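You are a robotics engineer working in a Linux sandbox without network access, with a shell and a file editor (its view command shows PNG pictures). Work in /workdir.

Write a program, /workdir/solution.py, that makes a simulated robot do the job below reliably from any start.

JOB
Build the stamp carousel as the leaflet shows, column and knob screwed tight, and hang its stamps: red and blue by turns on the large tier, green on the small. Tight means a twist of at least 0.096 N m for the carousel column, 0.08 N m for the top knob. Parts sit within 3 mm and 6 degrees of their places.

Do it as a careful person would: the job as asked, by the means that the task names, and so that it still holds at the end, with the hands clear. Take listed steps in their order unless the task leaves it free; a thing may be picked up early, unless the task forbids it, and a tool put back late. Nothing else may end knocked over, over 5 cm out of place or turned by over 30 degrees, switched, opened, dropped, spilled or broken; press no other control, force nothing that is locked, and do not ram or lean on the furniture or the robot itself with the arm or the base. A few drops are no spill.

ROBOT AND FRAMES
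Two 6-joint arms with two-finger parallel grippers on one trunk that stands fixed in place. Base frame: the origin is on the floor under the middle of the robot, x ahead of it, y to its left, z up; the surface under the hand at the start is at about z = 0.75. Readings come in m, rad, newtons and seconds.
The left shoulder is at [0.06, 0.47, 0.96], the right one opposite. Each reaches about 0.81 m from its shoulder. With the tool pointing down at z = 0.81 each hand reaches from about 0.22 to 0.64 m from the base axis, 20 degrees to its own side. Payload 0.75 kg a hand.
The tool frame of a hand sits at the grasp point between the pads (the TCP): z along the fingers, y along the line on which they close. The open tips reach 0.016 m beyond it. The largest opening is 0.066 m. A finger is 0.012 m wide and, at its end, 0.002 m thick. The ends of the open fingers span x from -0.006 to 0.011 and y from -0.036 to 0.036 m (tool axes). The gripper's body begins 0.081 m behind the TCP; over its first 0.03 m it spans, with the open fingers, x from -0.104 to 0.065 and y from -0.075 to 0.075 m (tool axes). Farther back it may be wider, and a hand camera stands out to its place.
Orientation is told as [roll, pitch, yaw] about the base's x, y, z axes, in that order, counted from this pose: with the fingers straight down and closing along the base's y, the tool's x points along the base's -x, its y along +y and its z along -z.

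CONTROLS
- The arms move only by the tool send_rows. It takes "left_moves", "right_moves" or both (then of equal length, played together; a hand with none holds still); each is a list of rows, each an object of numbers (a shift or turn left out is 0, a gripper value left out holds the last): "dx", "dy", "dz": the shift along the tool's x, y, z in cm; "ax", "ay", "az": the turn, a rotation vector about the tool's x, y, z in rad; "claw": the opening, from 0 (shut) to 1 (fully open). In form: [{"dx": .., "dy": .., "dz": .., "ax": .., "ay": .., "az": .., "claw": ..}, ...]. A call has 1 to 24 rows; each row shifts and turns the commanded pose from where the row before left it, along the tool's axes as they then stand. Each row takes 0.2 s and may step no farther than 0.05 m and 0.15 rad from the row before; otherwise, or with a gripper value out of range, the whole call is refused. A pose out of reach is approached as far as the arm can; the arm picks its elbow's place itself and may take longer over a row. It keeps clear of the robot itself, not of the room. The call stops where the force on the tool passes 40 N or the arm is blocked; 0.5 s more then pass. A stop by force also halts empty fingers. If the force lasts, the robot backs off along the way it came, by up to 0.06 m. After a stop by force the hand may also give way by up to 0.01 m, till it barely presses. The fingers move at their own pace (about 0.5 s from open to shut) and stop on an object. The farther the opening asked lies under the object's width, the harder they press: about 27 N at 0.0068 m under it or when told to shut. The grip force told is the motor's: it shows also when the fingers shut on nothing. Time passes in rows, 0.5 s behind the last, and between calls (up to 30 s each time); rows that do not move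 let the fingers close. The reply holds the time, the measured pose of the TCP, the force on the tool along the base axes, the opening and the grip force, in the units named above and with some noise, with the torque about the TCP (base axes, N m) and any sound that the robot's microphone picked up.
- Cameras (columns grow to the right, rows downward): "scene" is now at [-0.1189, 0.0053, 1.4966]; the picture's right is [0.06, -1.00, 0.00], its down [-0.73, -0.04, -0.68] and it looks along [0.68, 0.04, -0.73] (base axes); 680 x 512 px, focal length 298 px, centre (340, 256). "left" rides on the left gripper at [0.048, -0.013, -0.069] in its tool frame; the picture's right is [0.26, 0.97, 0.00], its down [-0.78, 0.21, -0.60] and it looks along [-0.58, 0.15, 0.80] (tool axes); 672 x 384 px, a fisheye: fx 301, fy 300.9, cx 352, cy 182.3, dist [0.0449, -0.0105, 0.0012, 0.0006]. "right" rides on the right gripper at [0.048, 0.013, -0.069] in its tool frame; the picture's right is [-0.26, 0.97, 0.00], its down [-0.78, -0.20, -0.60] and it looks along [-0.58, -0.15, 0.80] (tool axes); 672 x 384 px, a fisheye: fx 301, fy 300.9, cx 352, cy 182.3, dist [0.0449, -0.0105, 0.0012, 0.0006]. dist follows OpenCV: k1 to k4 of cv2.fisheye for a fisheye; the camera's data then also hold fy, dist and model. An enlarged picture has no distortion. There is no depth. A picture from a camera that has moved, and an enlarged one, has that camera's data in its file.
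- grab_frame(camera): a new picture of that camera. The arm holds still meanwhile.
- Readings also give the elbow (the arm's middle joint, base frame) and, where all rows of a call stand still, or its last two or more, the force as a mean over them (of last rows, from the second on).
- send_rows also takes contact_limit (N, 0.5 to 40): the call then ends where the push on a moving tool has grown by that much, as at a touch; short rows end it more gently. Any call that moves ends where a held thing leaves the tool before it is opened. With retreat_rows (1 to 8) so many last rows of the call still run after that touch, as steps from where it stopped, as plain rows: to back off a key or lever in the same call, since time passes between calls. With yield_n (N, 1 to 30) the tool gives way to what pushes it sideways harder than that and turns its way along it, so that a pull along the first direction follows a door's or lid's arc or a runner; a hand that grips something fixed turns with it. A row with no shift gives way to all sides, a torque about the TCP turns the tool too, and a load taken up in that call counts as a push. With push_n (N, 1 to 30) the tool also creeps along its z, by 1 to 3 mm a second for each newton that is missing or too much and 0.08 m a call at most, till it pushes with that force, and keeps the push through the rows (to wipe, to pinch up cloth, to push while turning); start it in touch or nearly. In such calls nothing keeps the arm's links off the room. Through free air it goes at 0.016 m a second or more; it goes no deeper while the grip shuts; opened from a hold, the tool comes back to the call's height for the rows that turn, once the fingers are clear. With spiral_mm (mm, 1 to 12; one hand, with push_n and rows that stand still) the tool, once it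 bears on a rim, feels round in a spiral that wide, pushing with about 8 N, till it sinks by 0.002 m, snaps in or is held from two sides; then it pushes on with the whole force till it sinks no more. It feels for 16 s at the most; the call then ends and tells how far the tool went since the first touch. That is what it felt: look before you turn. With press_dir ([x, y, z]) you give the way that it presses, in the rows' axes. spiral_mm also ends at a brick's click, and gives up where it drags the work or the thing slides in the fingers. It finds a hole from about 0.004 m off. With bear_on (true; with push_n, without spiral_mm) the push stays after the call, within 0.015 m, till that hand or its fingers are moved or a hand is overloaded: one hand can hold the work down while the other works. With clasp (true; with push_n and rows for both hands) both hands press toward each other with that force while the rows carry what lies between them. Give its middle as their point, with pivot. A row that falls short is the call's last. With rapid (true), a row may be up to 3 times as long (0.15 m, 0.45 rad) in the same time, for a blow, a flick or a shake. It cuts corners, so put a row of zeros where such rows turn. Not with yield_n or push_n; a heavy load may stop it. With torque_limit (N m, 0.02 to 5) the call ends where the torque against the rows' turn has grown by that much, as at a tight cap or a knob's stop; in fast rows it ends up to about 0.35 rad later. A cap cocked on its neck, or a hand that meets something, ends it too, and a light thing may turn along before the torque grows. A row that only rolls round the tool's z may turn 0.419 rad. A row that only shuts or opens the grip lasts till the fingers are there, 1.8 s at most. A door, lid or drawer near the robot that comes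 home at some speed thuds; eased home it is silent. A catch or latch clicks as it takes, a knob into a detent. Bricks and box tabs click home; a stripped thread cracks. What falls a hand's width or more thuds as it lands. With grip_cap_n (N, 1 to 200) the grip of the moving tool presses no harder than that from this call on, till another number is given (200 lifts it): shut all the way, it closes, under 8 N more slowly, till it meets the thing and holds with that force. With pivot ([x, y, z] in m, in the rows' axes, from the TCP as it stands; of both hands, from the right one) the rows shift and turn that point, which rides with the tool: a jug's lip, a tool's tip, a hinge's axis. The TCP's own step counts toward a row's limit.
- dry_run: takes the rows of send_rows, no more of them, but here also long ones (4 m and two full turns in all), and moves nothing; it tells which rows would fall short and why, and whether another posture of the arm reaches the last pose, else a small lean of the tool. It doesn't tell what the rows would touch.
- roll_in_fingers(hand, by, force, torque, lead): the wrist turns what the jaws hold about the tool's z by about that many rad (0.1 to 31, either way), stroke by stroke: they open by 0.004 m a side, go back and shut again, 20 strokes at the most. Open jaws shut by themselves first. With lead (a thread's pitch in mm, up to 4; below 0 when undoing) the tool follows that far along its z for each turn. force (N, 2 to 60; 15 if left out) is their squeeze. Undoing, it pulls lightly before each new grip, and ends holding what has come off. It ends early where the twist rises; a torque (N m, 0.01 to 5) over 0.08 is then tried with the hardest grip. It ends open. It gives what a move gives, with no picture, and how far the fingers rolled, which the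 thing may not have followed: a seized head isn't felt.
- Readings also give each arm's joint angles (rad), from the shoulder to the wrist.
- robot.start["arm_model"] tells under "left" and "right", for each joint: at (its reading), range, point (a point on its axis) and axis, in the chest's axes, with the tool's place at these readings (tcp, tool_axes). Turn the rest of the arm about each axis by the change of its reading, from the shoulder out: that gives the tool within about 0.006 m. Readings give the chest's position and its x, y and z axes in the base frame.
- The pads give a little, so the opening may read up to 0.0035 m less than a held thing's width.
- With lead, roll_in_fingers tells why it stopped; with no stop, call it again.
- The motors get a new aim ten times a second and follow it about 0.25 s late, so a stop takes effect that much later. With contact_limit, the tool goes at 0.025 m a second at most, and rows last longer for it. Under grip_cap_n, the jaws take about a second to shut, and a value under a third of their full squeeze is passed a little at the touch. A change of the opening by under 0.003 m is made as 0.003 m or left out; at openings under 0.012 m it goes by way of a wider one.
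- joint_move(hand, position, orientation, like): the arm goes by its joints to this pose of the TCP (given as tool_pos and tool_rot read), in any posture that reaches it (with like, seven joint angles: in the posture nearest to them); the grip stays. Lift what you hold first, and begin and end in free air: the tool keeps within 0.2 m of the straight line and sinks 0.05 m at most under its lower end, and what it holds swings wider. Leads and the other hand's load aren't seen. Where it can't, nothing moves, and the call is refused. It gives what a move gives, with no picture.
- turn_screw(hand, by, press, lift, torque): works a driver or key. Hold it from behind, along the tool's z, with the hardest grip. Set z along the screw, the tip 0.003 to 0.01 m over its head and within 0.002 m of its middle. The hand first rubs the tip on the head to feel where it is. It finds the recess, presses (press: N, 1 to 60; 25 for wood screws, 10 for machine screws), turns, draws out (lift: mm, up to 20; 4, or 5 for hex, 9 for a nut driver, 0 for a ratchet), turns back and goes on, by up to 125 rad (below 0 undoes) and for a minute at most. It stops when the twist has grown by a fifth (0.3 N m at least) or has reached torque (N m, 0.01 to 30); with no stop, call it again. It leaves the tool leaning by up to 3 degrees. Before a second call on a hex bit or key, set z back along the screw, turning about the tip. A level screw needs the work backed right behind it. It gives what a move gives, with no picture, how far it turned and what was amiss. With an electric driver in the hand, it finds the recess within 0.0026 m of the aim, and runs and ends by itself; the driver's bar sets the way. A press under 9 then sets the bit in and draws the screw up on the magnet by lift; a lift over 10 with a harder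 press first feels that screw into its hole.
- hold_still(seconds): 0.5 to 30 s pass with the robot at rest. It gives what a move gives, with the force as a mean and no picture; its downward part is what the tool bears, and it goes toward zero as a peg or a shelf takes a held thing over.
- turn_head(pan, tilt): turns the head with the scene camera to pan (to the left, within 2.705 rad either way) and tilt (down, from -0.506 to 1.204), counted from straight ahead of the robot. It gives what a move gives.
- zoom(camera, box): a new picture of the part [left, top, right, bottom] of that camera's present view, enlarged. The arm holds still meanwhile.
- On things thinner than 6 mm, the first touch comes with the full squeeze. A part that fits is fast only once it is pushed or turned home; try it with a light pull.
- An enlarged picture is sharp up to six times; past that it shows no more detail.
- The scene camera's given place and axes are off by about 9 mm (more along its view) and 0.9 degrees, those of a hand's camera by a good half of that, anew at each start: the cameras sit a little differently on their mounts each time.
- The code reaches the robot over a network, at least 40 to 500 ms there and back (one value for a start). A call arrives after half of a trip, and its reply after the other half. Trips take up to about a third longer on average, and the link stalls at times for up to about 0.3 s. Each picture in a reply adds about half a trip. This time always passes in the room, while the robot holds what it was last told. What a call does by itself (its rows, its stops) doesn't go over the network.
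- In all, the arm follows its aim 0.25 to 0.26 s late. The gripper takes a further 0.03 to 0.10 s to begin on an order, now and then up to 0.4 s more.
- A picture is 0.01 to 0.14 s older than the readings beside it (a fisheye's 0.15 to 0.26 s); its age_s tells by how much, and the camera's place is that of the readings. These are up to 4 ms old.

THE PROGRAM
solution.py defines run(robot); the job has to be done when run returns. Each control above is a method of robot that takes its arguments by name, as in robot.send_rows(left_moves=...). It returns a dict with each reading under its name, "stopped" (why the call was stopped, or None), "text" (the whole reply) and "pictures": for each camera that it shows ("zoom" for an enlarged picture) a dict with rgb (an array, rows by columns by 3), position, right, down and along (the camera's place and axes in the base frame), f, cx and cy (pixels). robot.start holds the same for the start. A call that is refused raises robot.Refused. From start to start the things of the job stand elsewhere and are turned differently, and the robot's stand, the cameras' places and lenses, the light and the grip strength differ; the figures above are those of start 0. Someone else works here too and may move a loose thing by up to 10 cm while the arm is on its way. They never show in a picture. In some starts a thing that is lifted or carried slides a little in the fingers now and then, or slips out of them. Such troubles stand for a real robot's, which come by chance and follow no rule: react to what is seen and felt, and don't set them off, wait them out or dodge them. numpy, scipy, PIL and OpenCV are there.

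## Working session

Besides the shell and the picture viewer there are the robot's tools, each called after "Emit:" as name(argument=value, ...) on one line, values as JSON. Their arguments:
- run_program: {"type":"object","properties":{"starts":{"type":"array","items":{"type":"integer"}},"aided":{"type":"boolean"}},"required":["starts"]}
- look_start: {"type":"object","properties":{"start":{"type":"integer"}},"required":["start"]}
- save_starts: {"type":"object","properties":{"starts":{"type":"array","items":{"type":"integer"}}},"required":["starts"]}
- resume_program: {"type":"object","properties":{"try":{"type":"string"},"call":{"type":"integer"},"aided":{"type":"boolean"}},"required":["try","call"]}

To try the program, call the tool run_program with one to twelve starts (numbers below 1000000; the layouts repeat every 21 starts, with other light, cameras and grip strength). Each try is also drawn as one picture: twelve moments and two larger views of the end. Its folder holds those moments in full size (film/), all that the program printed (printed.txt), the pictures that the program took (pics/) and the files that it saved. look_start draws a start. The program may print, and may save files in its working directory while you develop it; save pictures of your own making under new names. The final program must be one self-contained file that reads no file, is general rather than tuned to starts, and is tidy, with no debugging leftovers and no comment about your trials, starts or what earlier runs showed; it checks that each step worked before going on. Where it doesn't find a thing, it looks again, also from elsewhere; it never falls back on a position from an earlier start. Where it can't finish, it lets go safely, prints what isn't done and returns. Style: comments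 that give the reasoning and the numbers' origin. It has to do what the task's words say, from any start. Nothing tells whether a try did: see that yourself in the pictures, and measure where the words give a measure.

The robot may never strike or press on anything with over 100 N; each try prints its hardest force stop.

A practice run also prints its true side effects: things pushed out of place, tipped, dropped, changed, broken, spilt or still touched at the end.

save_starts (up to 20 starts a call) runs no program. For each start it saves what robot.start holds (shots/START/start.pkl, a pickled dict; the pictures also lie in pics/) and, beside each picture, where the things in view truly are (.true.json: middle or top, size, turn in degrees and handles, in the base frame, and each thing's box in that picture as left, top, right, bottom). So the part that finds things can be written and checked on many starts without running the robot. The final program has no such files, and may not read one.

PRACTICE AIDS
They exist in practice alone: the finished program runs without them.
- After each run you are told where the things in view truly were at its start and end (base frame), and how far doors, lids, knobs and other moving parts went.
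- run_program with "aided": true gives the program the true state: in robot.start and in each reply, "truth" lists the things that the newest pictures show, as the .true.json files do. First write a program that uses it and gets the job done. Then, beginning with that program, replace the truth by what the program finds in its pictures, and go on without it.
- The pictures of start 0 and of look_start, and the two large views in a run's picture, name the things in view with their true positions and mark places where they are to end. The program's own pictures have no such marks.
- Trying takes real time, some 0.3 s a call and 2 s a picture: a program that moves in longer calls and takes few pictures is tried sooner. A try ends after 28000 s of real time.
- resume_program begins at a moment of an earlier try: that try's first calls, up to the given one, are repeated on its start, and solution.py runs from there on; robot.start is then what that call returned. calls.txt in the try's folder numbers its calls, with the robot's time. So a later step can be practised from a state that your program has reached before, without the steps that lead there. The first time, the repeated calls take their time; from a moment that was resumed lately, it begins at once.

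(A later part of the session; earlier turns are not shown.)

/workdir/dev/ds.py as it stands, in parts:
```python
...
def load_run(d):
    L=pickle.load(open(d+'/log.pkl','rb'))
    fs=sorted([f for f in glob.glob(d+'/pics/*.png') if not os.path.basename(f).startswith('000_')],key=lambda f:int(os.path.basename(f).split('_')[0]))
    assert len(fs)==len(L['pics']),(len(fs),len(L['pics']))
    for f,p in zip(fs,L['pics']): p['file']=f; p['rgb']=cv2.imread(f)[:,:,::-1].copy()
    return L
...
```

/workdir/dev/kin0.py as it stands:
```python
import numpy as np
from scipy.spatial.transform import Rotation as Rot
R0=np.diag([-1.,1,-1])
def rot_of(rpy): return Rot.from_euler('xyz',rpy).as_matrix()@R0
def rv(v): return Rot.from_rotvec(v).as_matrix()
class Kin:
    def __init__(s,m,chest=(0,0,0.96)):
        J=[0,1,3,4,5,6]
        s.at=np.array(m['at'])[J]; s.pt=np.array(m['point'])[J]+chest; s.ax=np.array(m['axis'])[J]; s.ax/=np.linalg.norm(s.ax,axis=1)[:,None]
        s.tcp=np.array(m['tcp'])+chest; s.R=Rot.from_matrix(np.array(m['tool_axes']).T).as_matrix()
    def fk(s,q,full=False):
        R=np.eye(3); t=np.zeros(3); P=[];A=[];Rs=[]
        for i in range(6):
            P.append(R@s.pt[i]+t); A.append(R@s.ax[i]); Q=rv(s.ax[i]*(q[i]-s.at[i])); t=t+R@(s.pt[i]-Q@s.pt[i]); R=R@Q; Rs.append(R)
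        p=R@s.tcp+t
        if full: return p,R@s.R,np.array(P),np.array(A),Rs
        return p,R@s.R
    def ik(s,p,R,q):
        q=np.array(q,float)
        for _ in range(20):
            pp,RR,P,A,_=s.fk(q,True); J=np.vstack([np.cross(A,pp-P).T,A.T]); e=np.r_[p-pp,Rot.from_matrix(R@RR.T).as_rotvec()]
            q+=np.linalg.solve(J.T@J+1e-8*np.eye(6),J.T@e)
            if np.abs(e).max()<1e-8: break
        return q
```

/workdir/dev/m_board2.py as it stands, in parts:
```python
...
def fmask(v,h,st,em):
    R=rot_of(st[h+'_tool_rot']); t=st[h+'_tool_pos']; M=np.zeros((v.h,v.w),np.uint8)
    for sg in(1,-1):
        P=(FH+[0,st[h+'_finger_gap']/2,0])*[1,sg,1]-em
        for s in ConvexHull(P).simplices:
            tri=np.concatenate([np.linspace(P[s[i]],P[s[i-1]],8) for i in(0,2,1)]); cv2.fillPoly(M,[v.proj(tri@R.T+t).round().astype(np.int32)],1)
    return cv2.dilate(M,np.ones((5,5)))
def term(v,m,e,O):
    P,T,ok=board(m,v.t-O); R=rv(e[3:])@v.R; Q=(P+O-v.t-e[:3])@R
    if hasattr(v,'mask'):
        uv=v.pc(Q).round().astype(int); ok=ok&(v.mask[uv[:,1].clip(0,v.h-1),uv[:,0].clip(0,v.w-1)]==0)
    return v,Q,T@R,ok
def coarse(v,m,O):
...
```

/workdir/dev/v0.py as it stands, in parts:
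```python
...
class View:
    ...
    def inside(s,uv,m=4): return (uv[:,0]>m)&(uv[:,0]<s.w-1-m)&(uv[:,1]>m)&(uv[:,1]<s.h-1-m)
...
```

View /tmp/a.png

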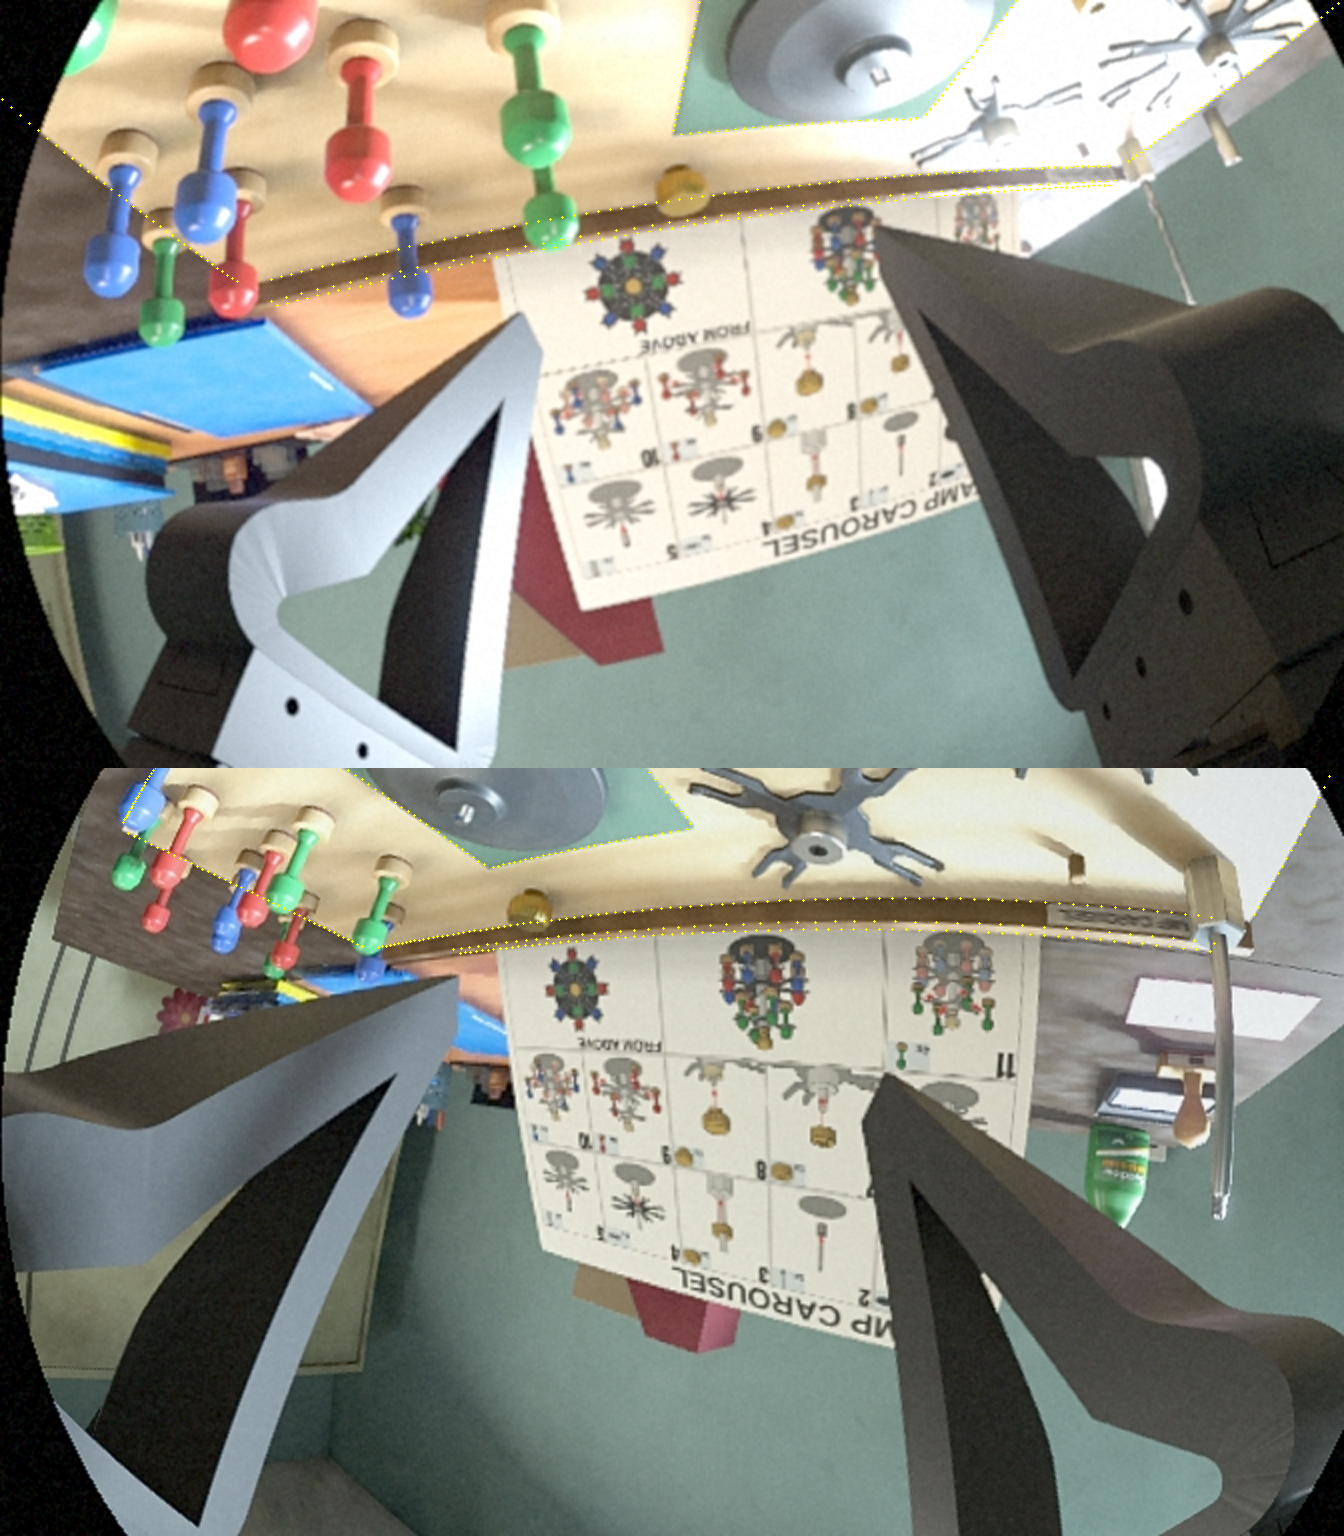

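```bash
cd /workdir; cat > dev/m_kin.py <<'EOF'
from m_board2 import *
from kin0 import Kin
np.set_printoptions(precision=1,suppress=True,linewidth=220)
m,out=pickle.load(open('/tmp/poses.pkl','rb')); m=np.array([-.125,-.345,.345,.1478,.156,.0145,.075,.001,0,0])
EM={(0,'left'):[-.0002,-.0006,.0013,-.0007,.0005,.0012],(0,'right'):[.0005,.0061,0,-.0039,.0065,.0008],(13,'left'):[-.0026,.0074,.0072,.0052,-.0058,.0059],(13,'right'):[.0074,.0023,-.0095,.0022,.0031,.0004]}
R={o[1]:o for o in out}; D={}
for s,O in((0,np.array([.43,.15,.762])),(13,np.array([.43,.05,.762]))):
    L=load_run(f'runs/006_start{s}')
    for p in L['pics']:
        if p['file'] not in R: continue
        v=View(p); h=p['cam']; st=p['state']; em=np.array(EM[s,h]); v.mask=fmask(v,h,st,em[:3]); Rt=rot_of(st[h+'_tool_rot']); pt=np.array(st[h+'_tool_pos'])
        Rm=Rt.T@v.R@rv(em[3:]); tm=Rt.T@(v.t-pt)+em[:3]
        v.t=v.t+Rt@em[:3]; e,inf=fit(lambda e:[term(v,m,e,O)],R[p['file']][2],[.015]*3+[.05]*3,Ls=(5,3,2,2))
        Rc=rv(e[3:])@v.R; tc=v.t+e[:3]; Rtrue=Rc@Rm.T; ptrue=tc-Rtrue@tm
        K=Kin(L['start']['arm_model'][h],L['start']['chest position']); q=K.ik(pt,Rt,np.array(st[h+'_joint angles'])[[0,1,3,4,5,6]]); qt=K.ik(ptrue,Rtrue,q); qc=K.ik(*st['cmd'][h],q)
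        D.setdefault((s,h),[]).append(dict(q=q,qt=qt,qc=qc,pt=pt,ptrue=ptrue,Rt=Rt,Rtrue=Rtrue,cov=inf['cov'],frac=inf['frac'],K=K,tc=tc,tag=p['tag'],file=p['file']))
pickle.dump(D,open('/tmp/kin.pkl','wb'))
for key in [(0,'left'),(13,'right')]:
    print(key)
    for d in D[key][:22]: print('q',np.degrees(d['q']).round().astype(int),'dq',(d['qt']-d['q'])*1e3,'cmd-q',(d['qc']-d['q'])*1e3,'dp',(d['ptrue']-d['pt'])*1e3,'sd %.1f'%(np.sqrt(np.trace(d['cov'][:3,:3]))*1e3))
EOF
python3 dev/m_kin.py
```

```text
(0, 'left')
q [  11  -13  148   89   17 -105] dq [ 102.5   14.3  -84.6 -579.3  -68.   669.1] cmd-q [ 17.9   3.7   0.2 -20.1 -24.4  23.4] dp [  6.  -16.2   4.4] sd 1.9
q [ 42  11 105   0  64 -15] dq [  0.5   2.4  -6.4 -19.7  14.2  -4.5] cmd-q [ 4.1  8.9 -8.1 -4.1  5.4  7.6] dp [1.6 3.  0.8] sd 0.9
q [49 13 92  0 75 -3] dq [ -0.8   3.4  -8.8 -19.2  15.5  -5.5] cmd-q [ 3.1  8.3 -6.2 -4.2 -0.3  8. ] dp [2.6 3.1 1.2] sd 1.1
q [17 11 95  1 73  6] dq [ 17.  -29.   39.1 -25.2  -3.3  14.5] cmd-q [ -1.6  10.2  -9.7 -10.    3.6   3.1] dp [-10.6   1.4   0.3] sd 2.4
q [17 12 94  1 74  6] dq [ 16.9 -28.5  39.  -25.   -3.5  14.7] cmd-q [  0.4 -17.1  11.3 -16.2  -8.7   5.7] dp [-10.5   1.3   0.4] sd 2.5
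q [18 11 95  0 73  6] dq [ 15.6 -22.9  31.1 -25.7  -1.7  12. ] cmd-q [-5.9  8.5 -9.9 -7.   4.1 -0. ] dp [-8.5  1.4  0.3] sd 2.4
q [ 47   8  97  10  60 -34] dq [  2.4   1.3   0.2 -21.7   6.3  -0.6] cmd-q [-2.3  9.7 -7.   4.8 -3.6 -5.3] dp [ 0.9  2.8 -1.5] sd 1.4
q [ 32  -1 115 -11  52  39] dq [ 24.9  51.8 -51.1 -48.7  38.9  37.1] cmd-q [ -1.7  -6.2   5.4 -11.6  -0.7  14.3] dp [ 7.4 -5.8 -3.4] sd 1.6
q [ 32  -1 115 -11  52  39] dq [ 24.8  52.7 -53.3 -47.1  40.6  34.5] cmd-q [  2.5  -8.8  15.  -11.6  -3.   12.7] dp [ 7.5 -6.1 -3.3] sd 1.7
q [ 33  -1 116 -12  52  40] dq [ 24.4  51.  -49.9 -47.5  37.4  35.8] cmd-q [-4.6 -7.7  0.2 -5.8 -3.7 -3.6] dp [ 7.3 -5.7 -3.4] sd 1.7
q [ 44   2 112   0  66  21] dq [ -0.3   1.6  -2.8 -21.2   9.3  -6.8] cmd-q [ 4.6 10.4 -5.6 -1.4  3.1  2.3] dp [2.1 3.5 0.3] sd 1.0
q [31 18 92  0 70 50] dq [  4.4   7.  -11.6 -23.1  14.8  -0.5] cmd-q [ -1.7  -0.2   8.7  -5.5 -10.2   5. ] dp [1.6 1.9 0.3] sd 1.1
q [31 18 91  0 70 50] dq [  5.1   6.9 -11.4 -23.3  14.8  -0. ] cmd-q [ -1.8  -0.6  20.4  -4.2 -16.6   8.4] dp [1.4 1.8 0.3] sd 1.2
q [31 19 93  0 70 51] dq [  5.1   7.1 -10.9 -23.   14.2  -0.1] cmd-q [-0.7 -5.8 -0.8 -3.5 -5.1  0.4] dp [1.3 1.7 0. ] sd 1.1
q [38 11 95  0 74 48] dq [  2.    4.1  -7.3 -21.2  12.   -5. ] cmd-q [ -1.5 -12.8   5.   -5.4   3.2   0.3] dp [1.8 2.8 0.5] sd 1.0
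q [ 27  11 105   0  65  45] dq [  5.7   6.9 -11.1 -23.1  15.    1. ] cmd-q [ -4.7 -11.   12.9  -7.   -8.2   1.6] dp [1.2 1.6 0.4] sd 0.9
q [ 26  11 105   1  64  44] dq [  5.5   6.4 -10.5 -23.6  14.6   0.8] cmd-q [  0.2  -9.7   2.9 -11.    3.9  11.2] dp [1.2 1.8 0.4] sd 0.9
q [ 26  11 106   0  64  45] dq [  6.1   6.9 -10.2 -23.7  14.2   1.5] cmd-q [ 0.7 -9.  -7.5 -2.3  1.6  2.1] dp [1.1 1.7 0.2] sd 0.9
q [ 61   4 110 -28  41  51] dq [ -0.9   5.4  -9.7  -7.9  12.7 -15. ] cmd-q [  6.4   6.1  -4.3 -15.3  -6.   15.7] dp [2.3 0.4 0.7] sd 1.8
q [ 50   5 129 -86  10  96] dq [-29.1   8.4 -20.4  50.4 -83.9 -97.7] cmd-q [  0.4  13.1  11.8 -66.9   0.6  66.8] dp [ 2.3 -8.1  2.1] sd 3.1
q [  53    7  130 -103   16  118] dq [  0.6   1.1   1.2 -16.   -2.7  -8.2] cmd-q [ -59.1  -23.8   -6.3  228.6  -88.4 -305.4] dp [-0.7 -0.7 -0.5] sd 1.4
q [  54    8  130 -102   16  117] dq [  2.3   0.2   2.5 -14.6  -0.5  -8.2] cmd-q [ -67.3  -45.2   -8.2  209.5  -93.4 -290. ] dp [-1.2 -0.6 -0.5] sd 1.2
(13, 'right')
q [ 24 -18 134  33  41 -59] dq [-55.3   5.8  -9.4  93.3  41.6  -1.7] cmd-q [ 7.4  7.5 -6.2 -7.3 -7.7 10.1] dp [ 4.3 -2.6  5.9] sd 1.7
q [  34    0  137  101   12 -112] dq [-38.    3.1  -1.6  75.6  30.   22.1] cmd-q [  3.2   4.1   1.3 -16.2  -7.7  14.9] dp [ 9.3 -6.3  3.3] sd 1.3
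q [ 50  31  73   4  59 -12] dq [-12.9   5.2  17.9  33.8 -20.4  65.6] cmd-q [  2.1  12.1 -21.2  -4.1   6.3   1.8] dp [ 0.7 -1.6 -7.5] sd 1.8
q [ 34   7 117  47  18 -58] dq [-43.9  -4.7   0.9  92.6  35.3   7.6] cmd-q [  7.7 -15.    4.6 -31.4 -10.7  32.3] dp [  6.7 -10.2   3.3] sd 1.9
q [ 34   7 117  46  17 -56] dq [-46.3  -2.5  -1.   98.1  37.1   0.8] cmd-q [ -1.5 -10.5  -1.2  -6.6  -6.1   5.2] dp [  7.5 -10.5   2.8] sd 2.2
q [ 34   7 118  47  17 -58] dq [-45.1  -4.4   1.9 100.1  35.   -1.4] cmd-q [ -1.5   1.3 -17.6 -30.9   2.2  27.4] dp [  6.8 -10.4   2.9] sd 1.8
q [ 68  16 111 -63  33  90] dq [-33.4  -9.3   5.1  84.8  19.1  17.7] cmd-q [-12.1   7.5  -9.1   8.   -9.8 -15.9] dp [  8.6 -16.4  -3.8] sd 1.3
q [ 38   0 130 -63  15  76] dq [-102.7   37.4  -22.5  323.8  -85.9 -254. ] cmd-q [  2.2  -4.4   5.7 -41.7   0.1  36.4] dp [ 16.7 -16.1 -11.1] sd 13.0
q [ 38   0 129 -65  15  78] dq [-103.7   37.4   -0.4  241.3 -174.  -187.8] cmd-q [ -3.3 -10.2   9.5 -15.6  -6.9   9. ] dp [ 12.6  -5.3 -11.6] sd 12.9
q [ 38  -1 131 -66  15  79] dq [-104.8   39.9  -24.9  289.   -89.8 -220.5] cmd-q [ -5.6  10.4 -10.1   5.7  -3.2 -16.5] dp [ 17.9 -16.1 -11.1] sd 13.5
q [ 36   5 111  -7  48  23] dq [-31.7  -9.4  -1.4  77.   28.9  29.1] cmd-q [  0.5   7.4 -10.3  -8.    6.6   5.6] dp [-3.6 -4.7  1.9] sd 3.1
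q [ 34   5 106   0  70  18] dq [-37.6  -3.1  -8.5  78.9  31.6  19.3] cmd-q [-2.2 -0.8 -7.3 -2.9 -0.4  1.7] dp [-3.4 -0.6  4.2] sd 2.3
q [ 34   5 105   0  70  18] dq [-36.9   1.1 -15.9  78.   38.1  21.1] cmd-q [  1.6 -13.5   1.   -3.9   1.1   2.9] dp [-2.6 -0.1  4.8] sd 2.3
q [ 34   4 106   0  69  18] dq [-59.7  31.7 -50.7  98.8  70.4  -3.8] cmd-q [ 2.9  7.8 -9.6 -6.5  5.8  4. ] dp [ 3.2 -1.4  3.8] sd 3.1
q [ 44  12 111  40  15 -48] dq [ -15.8  -33.    40.4 -126.9  -20.6  241.2] cmd-q [  5.6   7.4  -3.6 -15.8  -8.3  18.8] dp [  2.9 -18.4   0.1] sd 2.7
q [ 47   5 120 -59  25  79] dq [-80.4  35.7 -34.2 168.8  -3.  -70.3] cmd-q [  0.3 -13.5   6.1  -4.1   0.8  -5.3] dp [ 18.4 -21.1 -12.8] sd 12.7
q [ 47   5 120 -59  25  79] dq [-65.2  -4.   -3.3 171.   -3.4 -63.6] cmd-q [ -6.9 -15.2   7.7  -3.7  -5.1  -6.6] dp [  7.9 -21.1  -6.3] sd 12.7
q [ 47   4 122 -60  24  80] dq [-56.7  13.6 -19.7 163.3   2.9 -51.6] cmd-q [  1.    6.2 -13.4  12.6  11.5 -22. ] dp [  9.8 -16.1  -7.8] sd 12.0
q [33 23 84  0 72 36] dq [-54.8  12.9 -28.4 108.7  58.3   8.3] cmd-q [ -1.7   8.7 -11.3  -2.9   2.2   1.2] dp [-0.5 -5.   3.5] sd 2.5
q [48 38 62  0 80 19] dq [-31.9 -10.4   5.6  75.1  22.7  27.1] cmd-q [ -1.3  12.5 -15.9  -2.5   8.4  -6.4] dp [-2.  -5.1  4.4] sd 0.9
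q [48 40 61  0 81 19] dq [-32.   -9.6   5.2  75.2  22.9  26.4] cmd-q [  1.4 -20.6  -1.4  -0.1  -0.2  -3. ] dp [-2.  -5.   4.2] sd 0.8
q [48 38 61  0 80 18] dq [-32.5  -9.6   3.9  75.   23.6  26.5] cmd-q [  3.9   9.7 -14.9  -4.2   8.7   2.1] dp [-1.7 -5.1  4.5] sd 0.9
```

```bash
cd /workdir; cat > dev/m_kin2.py <<'EOF'
from m_board2 import *
from kin0 import Kin
from scipy.optimize import least_squares
np.set_printoptions(precision=1,suppress=True,linewidth=220)
m=np.array([-.125,-.345,.345,.1478,.156,.0145,.075,.001,0,0])
EM={(0,'left'):[-.0002,-.0006,.0013,-.0007,.0005,.0012],(0,'right'):[.0005,.0061,0,-.0039,.0065,.0008],(13,'left'):[-.0026,.0074,.0072,.0052,-.0058,.0059],(13,'right'):[.0074,.0023,-.0095,.0022,.0031,.0004]}
D=pickle.load(open('/tmp/kin.pkl','rb'))
def grav(K,q):
    p,R,P,A,_=K.fk(q,True); M=[(0.8,P[1]+.7*(P[2]-P[1]),1),(0.75,P[2]+.55*(P[4]-P[2]),2),(0.12,P[4]-.03*R[:,2]*-1,4),(0.62,p-.105*R[:,2]-.012*R[:,0],5)]
    return np.array([sum(A[j]@np.cross(c-P[j],[0,0,-9.81*mm]) for mm,c,k in M if k>=j) for j in range(6)])
def true(d,x):
    p,R=d['K'].fk(d['q']+x[:6]+x[6:12]*d['g']+x[18:24]*np.tanh(d['g']/0.05)); return p+R@x[12:15],R@rv(x[15:18])
ALL={}
for (s,h),DD in D.items():
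    O=np.array([.43,.15 if s==0 else .05,.762]); L=load_run(f'runs/006_start{s}'); PP={p['file']:p for p in L['pics']}; em=np.array(EM[s,h])
    for d in DD:
        d['g']=grav(d['K'],d['q']); p=PP[d['file']]; v=View(p); v.mask=fmask(v,h,p['state'],em[:3]); d['Rm']=d['Rt'].T@v.R@rv(em[3:]); d['tm']=d['Rt'].T@(v.t-d['pt'])+em[:3]; d['v']=v
        d['W']=np.linalg.inv(np.linalg.cholesky(d['cov']+np.diag([.0005]*3+[.002]*3)**2))
    sig=np.array([.05]*6+[1e-6,.01,.01,.02,.02,.02]+[.001]*3+[.005]*3+[1e-6]*6)
    def res(x):
        r=[]
        for d in DD:
            p,R=true(d,x); e=d['W']@np.r_[p+R@d['tm']-d['tc'],Rot.from_matrix(R@d['Rtrue'].T).as_rotvec()]; r.append(e/np.sqrt(1+e@e/10)**.8)
        return np.r_[np.concatenate(r),x/sig*.5]
    x=least_squares(res,np.zeros(24),x_scale=sig).x
    def f(x):
        F=[]
        for d in DD:
            p,R=true(d,x); v=d['v']; v.t=p+R@d['tm']; v.R=R@d['Rm']; F.append(term(v,m,np.zeros(6),O))
        return F
    sig[19:24]=.003
    x,inf=fit(f,x,sig,Ls=(8,5,3,2,2)); print(s,h,inf['frac'],inf['rms'],'\noff',x[:6]*1e3,'comp',x[6:12]*1e3,'mount',x[12:18]*1e3,'play',x[18:]*1e3)
    f(x); E=[]
    for d in DD:
        e,i=fit(lambda e:[term(d['v'],m,e,O)],np.zeros(6),[.002]*3+[.01]*3,Ls=(4,2,2)); p,R=true(d,x); E.append(np.r_[e[:3]+np.cross(e[3:],p-d['v'].t),e[3:],i['frac']/10]*1e3)
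    E=np.array(E); print('resid rms',E[:,:6].std(0),'max',np.abs(E[:,:6]).max(0),'frac',E[:,6].min(),E[:,6].mean())
    ALL[s,h]=[(d['file'],d['v'].t,d['v'].R,e) for d,e in zip(DD,E)]
    if h=='left' and s==0: print(np.array([d['g'] for d in DD[:6]]))
pickle.dump(ALL,open('/tmp/camposes.pkl','wb'))
EOF
time python3 dev/m_kin2.py
```

```text
0 left 0.8970240906943788 0.3439856301336742 
off [  4.   16.3  -2.9 -23.7   5.2   1. ] comp [ 0.  -0.7 -1.4  9.5  0.3 -1.1] mount [ 1.5 -0.1 -2.9  0.8 -2.3 -0. ] play [ 0.   0.  -0.  -1.9  0.1 -0.3]
resid rms [0.4 0.7 0.3 1.1 1.5 0.9] max [1.4 1.4 0.8 3.3 4.  2.6] frac 81.8815331010453 93.63343248966515
[[ 0.   2.7  2.8 -0.1 -0.1  0. ]
 [ 0.   5.5  3.1 -0.   0.1  0. ]
 [ 0.   5.9  3.3 -0.   0.1  0. ]
 [ 0.   5.6  3.3  0.   0.1  0. ]
 [ 0.   5.8  3.3 -0.   0.1  0. ]
 [ 0.   5.6  3.3  0.   0.1  0. ]]
0 right 0.8316156411033646 0.38655981685980306 
off [-14.4  19.5 -19.6  34.3  39.7 -47.8] comp [ 0.  -1.5  1.   8.5 -7.   2.3] mount [-0.2 -3.8 -3.4 -8.1  7.3 -0.6] play [-0.  -0.   0.1 -3.9  4.1  0.4]
resid rms [0.5 0.9 0.4 1.7 1.9 2.1] max [1.9 1.7 1.2 4.5 5.  6.6] frac 77.55681818181817 90.47394120167448
13 left 0.880344713291349 0.4113168365273284 
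off [ -5.5 -42.9  43.6  35.9 -54.3  16. ] comp [-0.   2.2 -1.6 28.   6.3 -0.1] mount [ 0.  -0.4  1.7 -1.1  0.9 -0.2] play [-0.   0.  -0.  -0.9 -0.7 -0.1]
resid rms [0.4 1.  0.2 1.8 1.8 0.9] max [1.3 2.1 0.6 3.6 5.3 2.8] frac 80.4945054945055 94.52562214922159
13 right 0.8378147673922322 0.3943082071823357 
off [-31.1  -8.6   5.2  75.8  18.5  29.7] comp [ 0.   0.8 -1.3 -1.7  7.5  1.6] mount [ 1.2 -0.9 -2.8 -1.5  4.   0.3] play [ 0.  -0.   0.  -2.3 -1.9  0.3]
resid rms [0.6 0.6 0.3 1.  1.4 1.7] max [1.6 1.3 1.  2.7 2.9 3.3] frac 76.27118644067795 86.96794891604607
real	0m20.032s
user	0m21.464s
sys	0m0.449s
```

```bash
cd /workdir
python3 - <<'EOF'
import sys; sys.path.insert(0,'dev')
from kin0 import *; import pickle
np.set_printoptions(precision=1,suppress=True,linewidth=220)
d=pickle.load(open('/workdir/runs/004_start0/log.pkl','rb'))
K=Kin(d['start']['arm_model']['left'],d['start']['chest position'])
for ax in (1,):
    S=[l for l in d['log'] if l['tag']==f'step{ax}']
    q=np.array([np.array(l['left_joint angles'])[[0,1,3,4,5,6]] for l in S]); qc=np.array([K.ik(*l['cmd']['left'],q[0]) for l in S]); qm=np.array([K.ik(l['left_tool_pos'],rot_of(l['left_tool_rot']),q[0]) for l in S])
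    for j in (0,1,2,4):
        print(j,'c',(qc[:,j]-qc[-1,j])*1e3); print(j,'m',(qm[:,j]-qc[-1,j])*1e3)
for s in(0,13):
  d=pickle.load(open(f'/workdir/runs/006_start{s}/log.pkl','rb'))
  for h in('left','right'):
    K=Kin(d['start']['arm_model'][h],d['start']['chest position']); L=d['log']; R=[]
    for a,b,c in zip(L,L[1:],L[2:]):
        if b['tag']=='cal' and c['tag']=='cal' and np.linalg.norm(b['cmd'][h][0]-a['cmd'][h][0])>0.01:
            f=lambda l:K.ik(l[h+'_tool_pos'],rot_of(l[h+'_tool_rot']),np.array(l[h+'_joint angles'])[[0,1,3,4,5,6]]); qa,qb,qc=f(a),f(b),f(c); cmd=K.ik(*b['cmd'][h],qb); 
            if qb[4]>0.5: R.append((qb-qa,cmd-qb,cmd-qc))
    R=np.array(R)*1e3; print(s,h)
    for j in range(6):
        print(' ',j,*['%s lag %5.1f+-%4.1f later %5.1f+-%4.1f |'%(t,R[m,1,j].mean(),R[m,1,j].std(),R[m,2,j].mean(),R[m,2,j].std()) for t,m in(('up',R[:,0,j]>30),('dn',R[:,0,j]<-30)) if m.any()])
EOF
```

```text
0 c [ -1.8  -3.7  -5.5  -7.3  -9.2 -11.1 -12.9 -14.8 -12.9 -11.1  -9.2  -7.3  -5.5  -3.7  -1.8   0.    1.8   3.6   5.4   7.3   5.4   3.6   1.8   0. ]
0 m [  0.5   0.2  -3.7  -6.3  -6.3  -8.1  -8.  -10.5 -10.7 -11.  -11.2 -10.6  -7.5  -7.5  -6.5  -3.7  -3.7  -1.7   1.2   3.1   3.1   3.1   2.9   2.6]
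1 c [ -2.2  -4.3  -6.5  -8.6 -10.8 -12.9 -15.  -17.1 -15.  -12.9 -10.8  -8.6  -6.5  -4.3  -2.2   0.    2.2   4.3   6.5   8.7   6.5   4.3   2.2   0. ]
1 m [ 6.1  6.1  6.4  5.   4.6  5.3  3.5  1.7  1.4  1.   1.2  1.3 -0.6 -0.3 -0.1 -0.5 -0.1 -0.2  0.3  3.   3.4  2.9  3.2  3.2]
2 c [  3.    6.1   9.1  12.1  15.1  18.1  21.   24.   21.   18.1  15.1  12.1   9.1   6.1   3.    0.   -3.1  -6.1  -9.2 -12.3  -9.2  -6.1  -3.1   0. ]
2 m [ 5.3  5.   4.2  5.8  7.  11.5 14.  17.9 18.  18.2 17.3 16.8 15.8 14.3  8.2  6.1  5.1 -0.1 -2.7 -5.9 -6.8 -6.4 -6.8 -6.9]
4 c [-0.9 -1.8 -2.6 -3.5 -4.3 -5.2 -6.  -6.9 -6.  -5.2 -4.3 -3.5 -2.6 -1.8 -0.9  0.   0.9  1.8  2.7  3.6  2.7  1.8  0.9  0. ]
4 m [ 2.7  3.   3.4  3.1  2.3  1.2 -1.5 -3.6 -3.4 -3.3 -2.5 -2.1 -3.2 -2.  -1.2 -0.6 -0.1  2.2  2.5  2.9  3.4  3.5  3.7  3.7]
0 left
  0 up lag   1.4+- 2.9 later   1.6+- 2.9 | dn lag  -2.7+- 2.2 later  -2.5+- 2.1 |
  1 up lag   9.4+- 5.3 later   6.4+- 4.7 | dn lag  -1.7+-12.3 later  -1.7+-10.9 |
  2 up lag   6.4+-10.8 later   5.2+- 9.4 | dn lag  -7.6+- 6.6 later  -4.0+- 6.0 |
  3 up lag   2.5+- 2.3 later  -2.5+- 3.8 | dn lag -13.5+- 4.1 later -10.6+- 4.4 |
  4 up lag   3.9+- 6.0 later   1.0+- 4.9 | dn lag  -7.3+- 5.5 later  -5.4+- 5.7 |
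  5 up lag  11.0+- 3.8 later   9.2+- 4.0 | dn lag  -3.4+- 4.3 later  -0.3+- 2.6 |
0 right
  0 up lag  -2.2+- 1.4 later  -1.5+- 1.0 | dn lag  -1.5+- 0.0 later  -0.8+- 0.0 |
  1 up lag  10.1+- 3.2 later   7.7+- 2.9 | dn lag -19.3+- 2.7 later -17.5+- 2.1 |
  2 up lag  10.0+- 4.8 later   5.2+- 2.2 | dn lag -12.8+- 6.0 later  -7.9+- 4.7 |
  3 up lag   1.5+- 4.3 later  -1.1+- 5.7 | dn lag  -5.1+- 7.2 later  -3.0+- 6.5 |
  4 up lag   7.6+- 3.0 later   3.5+- 2.2 | dn lag -10.3+- 3.7 later  -5.4+- 2.8 |
  5 up lag   3.8+- 5.9 later   2.9+- 5.8 | dn lag  -2.8+- 6.3 later  -2.2+- 5.1 |
13 left
  0 up lag 104.8+-24.2 later 104.9+-23.8 | dn lag 104.5+-29.0 later 104.3+-28.9 |
  1 up lag -122.1+-88.8 later -124.1+-88.1 | dn lag -120.1+-86.8 later -118.6+-84.4 |
  2 up lag 123.6+-104.0 later 120.3+-101.5 | dn lag 103.9+-128.3 later 107.5+-128.2 |
  3 up lag -32.2+-46.6 later -36.3+-47.0 | dn lag -54.6+-56.6 later -50.6+-56.5 |
  4 up lag   5.1+-55.5 later   1.7+-55.6 | dn lag  -6.7+-48.0 later  -3.6+-46.4 |
  5 up lag 326.4+-50.4 later 325.6+-49.9 | dn lag 319.8+-39.6 later 322.3+-37.9 |
13 right
  0 up lag  -0.2+- 6.7 later  -0.2+- 6.6 | dn lag  -1.1+- 1.2 later  -1.1+- 1.1 |
  1 up lag  11.1+- 2.8 later   9.1+- 2.0 | dn lag -19.7+- 3.6 later -17.0+- 3.6 |
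  2 up lag   3.2+- 6.9 later  -2.2+- 3.0 | dn lag -16.6+- 5.8 later -12.4+- 4.3 |
  3 up lag  -2.5+- 3.4 later  -4.2+- 2.7 | dn lag  -2.8+- 5.5 later  -1.7+- 5.7 |
  4 up lag   7.8+- 5.8 later   3.5+- 5.8 | dn lag  -6.9+- 3.8 later  -2.3+- 3.9 |
  5 up lag  -1.0+- 7.6 later  -2.0+- 8.0 | dn lag   0.8+- 4.2 later   1.7+- 5.0 |
```

```bash
cd /workdir; python3 - <<'EOF'
import pickle,re
d=pickle.load(open('runs/006_start13/log.pkl','rb'))
import collections
c=collections.Counter()
for l in d['log']:
    for ln in l['text'].split('\n'):
        k=ln.split(':')[0]
        if not re.match(r'(left|right)_|t$|chest|head|(left|right) joints allow',k): c[ln]+=1
print(c.most_common(10)); print([k for k in d['log'][5].keys()])
EOF
mkdir -p src; cat > src/p1_geometry.py <<'EOF'
# --------------------------------------------------------------------------------------
# Geometry. A pose is a 4 x 4 matrix. The world frame is the board's: origin on its top in
# the middle of the mat, x away from the robot, z up. Lengths are in metres.
# --------------------------------------------------------------------------------------
MM = 0.001
EX, EY, EZ = np.eye(3)
TOOL_DOWN = np.diag([-1.0, 1.0, -1.0])      # the tool's axes at roll = pitch = yaw = 0


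def norm(v):
    return np.linalg.norm(v, axis=-1)


def unit(v):
    return v / (norm(v)[..., None] + 1e-12)


def wrap(angle, period=2 * np.pi):
    return (angle + period / 2) % period - period / 2


def turn(rotvec):
    return Rotation.from_rotvec(rotvec).as_matrix()


def rotvec(R):
    return Rotation.from_matrix(R).as_rotvec()


def pose(R=None, t=(0, 0, 0)):
    T = np.eye(4)
    if R is not None:
        T[:3, :3] = R
    T[:3, 3] = t
    return T


def inv(T):
    return pose(T[:3, :3].T, -T[:3, :3].T @ T[:3, 3])


def apply(T, points):
    return points @ T[:3, :3].T + T[:3, 3]


def shifted(T, by):
    return pose(T[:3, :3], T[:3, 3] + by)


def moved(T, twist, about=None):
    """T turned by twist[3:] about a point (its own origin by default), shifted by twist[:3]."""
    about = T[:3, 3] if about is None else about
    R = turn(twist[3:])
    return pose(R @ T[:3, :3], R @ (T[:3, 3] - about) + about + twist[:3])


def twist_between(A, B):
    return np.r_[B[:3, 3] - A[:3, 3], rotvec(B[:3, :3] @ A[:3, :3].T)]


def blend(A, B, share):
    return moved(A, share * twist_between(A, B))


def heading(angle):
    return np.array([np.cos(angle), np.sin(angle), 0.0])


def bearing(v):
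    return np.arctan2(v[1], v[0])


def tool_axes(yaw, lean):
    """Fingers down, then leant so that they point toward yaw. They close level, and with
    lean > 0 the hand camera is on the underside."""
    return turn(yaw * EZ) @ turn(-lean * EY) @ TOOL_DOWN


def swing(a, b):
    """The shortest rotation vector that takes the unit vector a to b."""
    axis = np.cross(a, b)
    return unit(axis) * np.arctan2(norm(axis), a @ b)


def spread(shifts=(), turns=()):
    """The freedoms of a fit: one column for each, as long as its standard deviation."""
    columns = [np.r_[s, 0, 0, 0] for s in shifts] + [np.r_[0, 0, 0, t] for t in turns]
    return np.array(columns, float).T


def line(a, b, step):
    """Points on a straight edge and their directions, as rows of six numbers."""
    a, b = np.array(a, float), np.array(b, float)
    n = max(1, int(round(norm(b - a) / step)))
    share = (np.arange(n) + 0.5)[:, None] / n
    return np.hstack([a + share * (b - a), np.tile(unit(b - a), (n, 1))])


def circle(radius, z, step):
    n = max(8, int(2 * np.pi * radius / step))
    a = (np.arange(n) + 0.5) * 2 * np.pi / n
    c, s = np.cos(a), np.sin(a)
    return np.stack([radius * c, radius * s, 0 * a + z, -s, c, 0 * a], axis=1)


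def carry(T, edges):
    """Rows of points and directions in another frame."""
    return np.hstack([apply(T, edges[:, :3]), edges[:, 3:6] @ T[:3, :3].T])


class Rods:
    """A solid as a union of cylinders, for what it hides and for keeping clear of it."""

    def __init__(self, rows):
        rows = np.array(rows, float).reshape(-1, 7)         # one end, the other end, radius
        self.rows = rows
        self.start, self.radius = rows[:, :3], rows[:, 6]
        self.length = norm(rows[:, 3:6] - self.start)
        self.axis = unit(rows[:, 3:6] - self.start)

    @staticmethod
    def join(solids):
        return Rods(np.vstack([np.zeros((0, 7))] + [s.rows for s in solids]))

    def at(self, T):
        return Rods(np.c_[apply(T, self.start), apply(T, self.rows[:, 3:6]), self.radius])

    def _split(self, points):
        offset = points[..., None, :] - self.start
        along = (offset * self.axis).sum(-1)
        return along, offset - along[..., None] * self.axis

    def distance(self, points):
        """From each point to the nearest cylinder; below zero inside."""
        if not len(self.rows):
            return np.ones(points.shape[:-1])
        along = points @ self.axis.T - (self.start * self.axis).sum(1)
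        square = ((points ** 2).sum(-1)[..., None] - 2 * points @ self.start.T
                  + (self.start ** 2).sum(1))
        side = np.sqrt(np.maximum(square - along ** 2, 0)) - self.radius
        end = np.abs(along - self.length / 2) - self.length / 2
        outside = np.hypot(np.maximum(side, 0), np.maximum(end, 0))
        return (outside + np.minimum(np.maximum(side, end), 0)).min(-1)

    def hides(self, points, eye, margin):
        """Whether the line from each point to the eye meets a cylinder grown by margin."""
        z, across = self._split(points)
        eye_z, eye_across = self._split(eye)
        dz, step = eye_z - z + 1e-12, eye_across - across
        a, b = (-margin - z) / dz, (self.length + margin - z) / dz
        first, last = np.maximum(np.minimum(a, b), 0), np.minimum(np.maximum(a, b), 1)
        nearest = np.clip(-(across * step).sum(-1) / ((step ** 2).sum(-1) + 1e-12), first, last)
        miss = norm(across + nearest[..., None] * step)
        return ((first < last) & (miss < self.radius + margin)).any(-1)


class Lathe:
    """A turned part, from its profile: (radius, height) in mm, from its foot upward."""

    def __init__(self, profile, bore=0.0, smooth=()):
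        self.profile = np.array(profile, float) * MM
        self.bore = bore * MM                   # the radius of a hole that goes through
        self.smooth = set(smooth)               # corners that show only as an outline
        self.radius, self.height = self.profile.max(0)
        slabs = [(0, 0, z0, 0, 0, z1, min(r0, r1), max(r0, r1))
                 for (r0, z0), (r1, z1) in zip(self.profile, self.profile[1:]) if z1 > z0]
        slabs = np.array(slabs)
        self.core = Rods(slabs[:, :7])
        self.solid = Rods(slabs[:, [0, 1, 2, 3, 4, 5, 7]])

    def outline(self, eye, step):
        """The edges that an eye (in the part's frame) sees: outlines, rims and the hole."""
        corners = np.vstack([[0, self.profile[0, 1]], self.profile, [0, self.height]])
        normals = unit(np.diff(corners, axis=0)[:, ::-1] * [1, -1])
        out, side = np.hypot(eye[0], eye[1]) + 1e-9, bearing(eye)
        edges = []
        for i, (r, z) in enumerate(self.profile):
            rim = circle(r, z, step)
            ahead = rim[:, :2] @ eye[:2] / r - r
            lower, upper = (n[0] * ahead + n[1] * (eye[2] - z) > 0 for n in normals[i:i + 2])
            edges.append(rim[lower ^ upper if i in self.smooth else lower | upper])
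        for (r0, z0), (r1, z1), (nr, nz) in zip(self.profile, self.profile[1:], normals[1:]):
            cos = (r0 + nz * (z0 - eye[2]) / nr) / out if nr > 0.05 else 2
            if abs(cos) < 1 and np.hypot(r1 - r0, z1 - z0) > step / 2:
                for way in (heading(side + np.arccos(cos)), heading(side - np.arccos(cos))):
                    edges.append(line(r0 * way + z0 * EZ, r1 * way + z1 * EZ, step))
        if self.bore and not 0 < eye[2] < self.height:
            edges.append(circle(self.bore, self.height * (eye[2] > 0), step))
        edges = np.vstack(edges)
        return edges[~self.core.hides(edges[:, :3], eye, -0.1 * MM)]
EOF
cat > src/p0_head.py <<'EOF'
"""Builds the stamp carousel of the leaflet and hangs its twelve stamps."""
import itertools
import re

import cv2
import numpy as np
from scipy.optimize import least_squares
from scipy.spatial import ConvexHull
from scipy.spatial.transform import Rotation


EOF
cat > dev/m_parts.py <<'EOF'
import sys; sys.path.insert(0,'dev'); sys.path.insert(0,'.')
from ds import *; from v0 import View,fit,draw,rv; from mont import mont; from kin0 import rot_of
exec(open('src/p0_head.py').read()+open('src/p1_geometry.py').read())
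import m_board2 as B
np.set_printoptions(precision=2,suppress=True,linewidth=220)
O=np.array([.43,.15,.762]); mb=np.array([-.125,-.345,.345,.1478,.156,.0145,.075,.001,0,0])
CP=pickle.load(open('/tmp/camposes.pkl','rb')); PP={p['file']:p for p in load_run('runs/006_start0')['pics']}
EM={'left':[-.0002,-.0006,.0013],'right':[.0005,.0061,0]}
HV=[]
for h in('left','right'):
    for f,t,R,e in CP[0,h]:
        v=View(PP[f]); v.mask=B.fmask(v,h,PP[f]['state'],np.array(EM[h])); v.t=t; v.R=R
        e,_=fit(lambda e:[B.term(v,mb,e,O)],np.zeros(6),[.001]*3+[.003]*3,Ls=(3,2)); v.t=t+e[:3]-O; v.R=rv(e[3:])@R; HV.append(v)
L4=load_run('runs/004_start0'); ZV=[]
for p in L4['pics']:
    if p['cam']!='left': continue
    v=View(p)
    if p['box'] is None:
        if len(ZV)>=7: break
        v.mask=B.fmask(v,'left',p['state'],np.array(EM['left']))
        e,inf=max([fit(lambda e:[B.term(v,mb,e,O)],c,[.005]*3+[.05]*3,Ls=(14,8,4,2)) for c in B.coarse(v,mb,O)],key=lambda c:c[1]['frac']); print(e*1e3,inf['frac'])
    else: v.t=v.t+e[:3]-O; v.R=rv(e[3:])@v.R; ZV.append(v)
e0=pickle.load(open('/tmp/e0.pkl','rb')); SV=[View(p) for p in L4['pics'] if p['tag']=='scene']
for v in SV: v.t=v.t+e0[:3]-O; v.R=rv(e0[3:])@v.R
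pickle.dump((HV,ZV,SV),open('/tmp/views0.pkl','wb'))
def tri(obs):
    A=np.zeros((3,3));b=np.zeros(3)
    for v,uv in obs: d=v.ray(uv); M=np.eye(3)-np.outer(d,d); A+=M; b+=M@v.t
    return np.linalg.solve(A,b)*1e3
def flip(u,v): return (671-u/.75,671-v/.75)
def onaxis(v,uv,xy):
    d=v.ray(uv); s=((np.array(xy)-v.t[:2])@d[:2])/(d[:2]@d[:2]); P=v.t+s*d; return np.array([np.linalg.norm(P[:2]-xy),P[2]])*1e3
print('stud top',onaxis(ZV[1],flip(118,127),[0,0]),'stud foot',onaxis(ZV[1],flip(116,172),[0,0]),'stud r',onaxis(ZV[1],flip(143,165),[0,0]),'boss',onaxis(ZV[1],flip(215,185),[0,0]))
c=tri([(ZV[2],flip(725-504,128)),(ZV[6],flip(1138-1008,694-504))]); print('hex top',c); c=c[:2]/1e3
for n,uv in dict(tip=(654,686),thr=(669,712),sh=(668,738),shl=(626,735)).items(): print(n,onaxis(ZV[5],flip(uv[0]-504,uv[1]-504),c))
for n,uv in dict(hexr=(1180,700),hexl=(1098,695),rod=(1152,690)).items(): print(n,onaxis(ZV[6],flip(uv[0]-1008,uv[1]-504),c))
EOF
python3 dev/m_parts.py
```

```text
[("left hand out of reach, approached as far as the arm can: row 2 (row 2: the arm can't take that pose from this posture; short by 0.017 m and 0.087 rad)", 1), ("left hand out of reach, approached as far as the arm can: row 1 (row 1: the arm can't take that pose from this posture; short by 0.027 m and 0.052 rad)", 1)]
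['tag', 'cmd', 'stopped', 'text', 't', 'left_tool_pos', 'left_tool_rot', 'left_force', 'left_mean force', 'left_ft_torque', 'left_finger_gap', 'left_grip_force', 'left_joint angles', 'left_elbow', 'right_tool_pos', 'right_tool_rot', 'right_force', 'right_mean force', 'right_ft_torque', 'right_finger_gap', 'right_grip_force', 'right_joint angles', 'right_elbow', 'chest position', 'chest axes', 'head pan, tilt', 'truth']
[ -0.65   1.46  -0.17  18.11  -2.38 -22.57] 0.8585526315789473
[  0.18  -0.94   1.21  24.39   8.34 -14.61] 0.8492063492063492
[-0.27 -3.16  0.07 14.26  8.86 -6.53] 0.851063829787234
stud top [ 0.49 34.47] stud foot [ 0.18 26.34] stud r [ 3.76 28.08] boss [14.88 26.46]
hex top [114.59 314.41  30.02]
tip [  0.81 149.25]
thr [  2.46 145.3 ]
sh [  2.92 140.87]
shl [  4.64 140.25]
hexr [12.72 30.26]
hexl [12.44 28.59]
rod [ 3.75 32.17]
```

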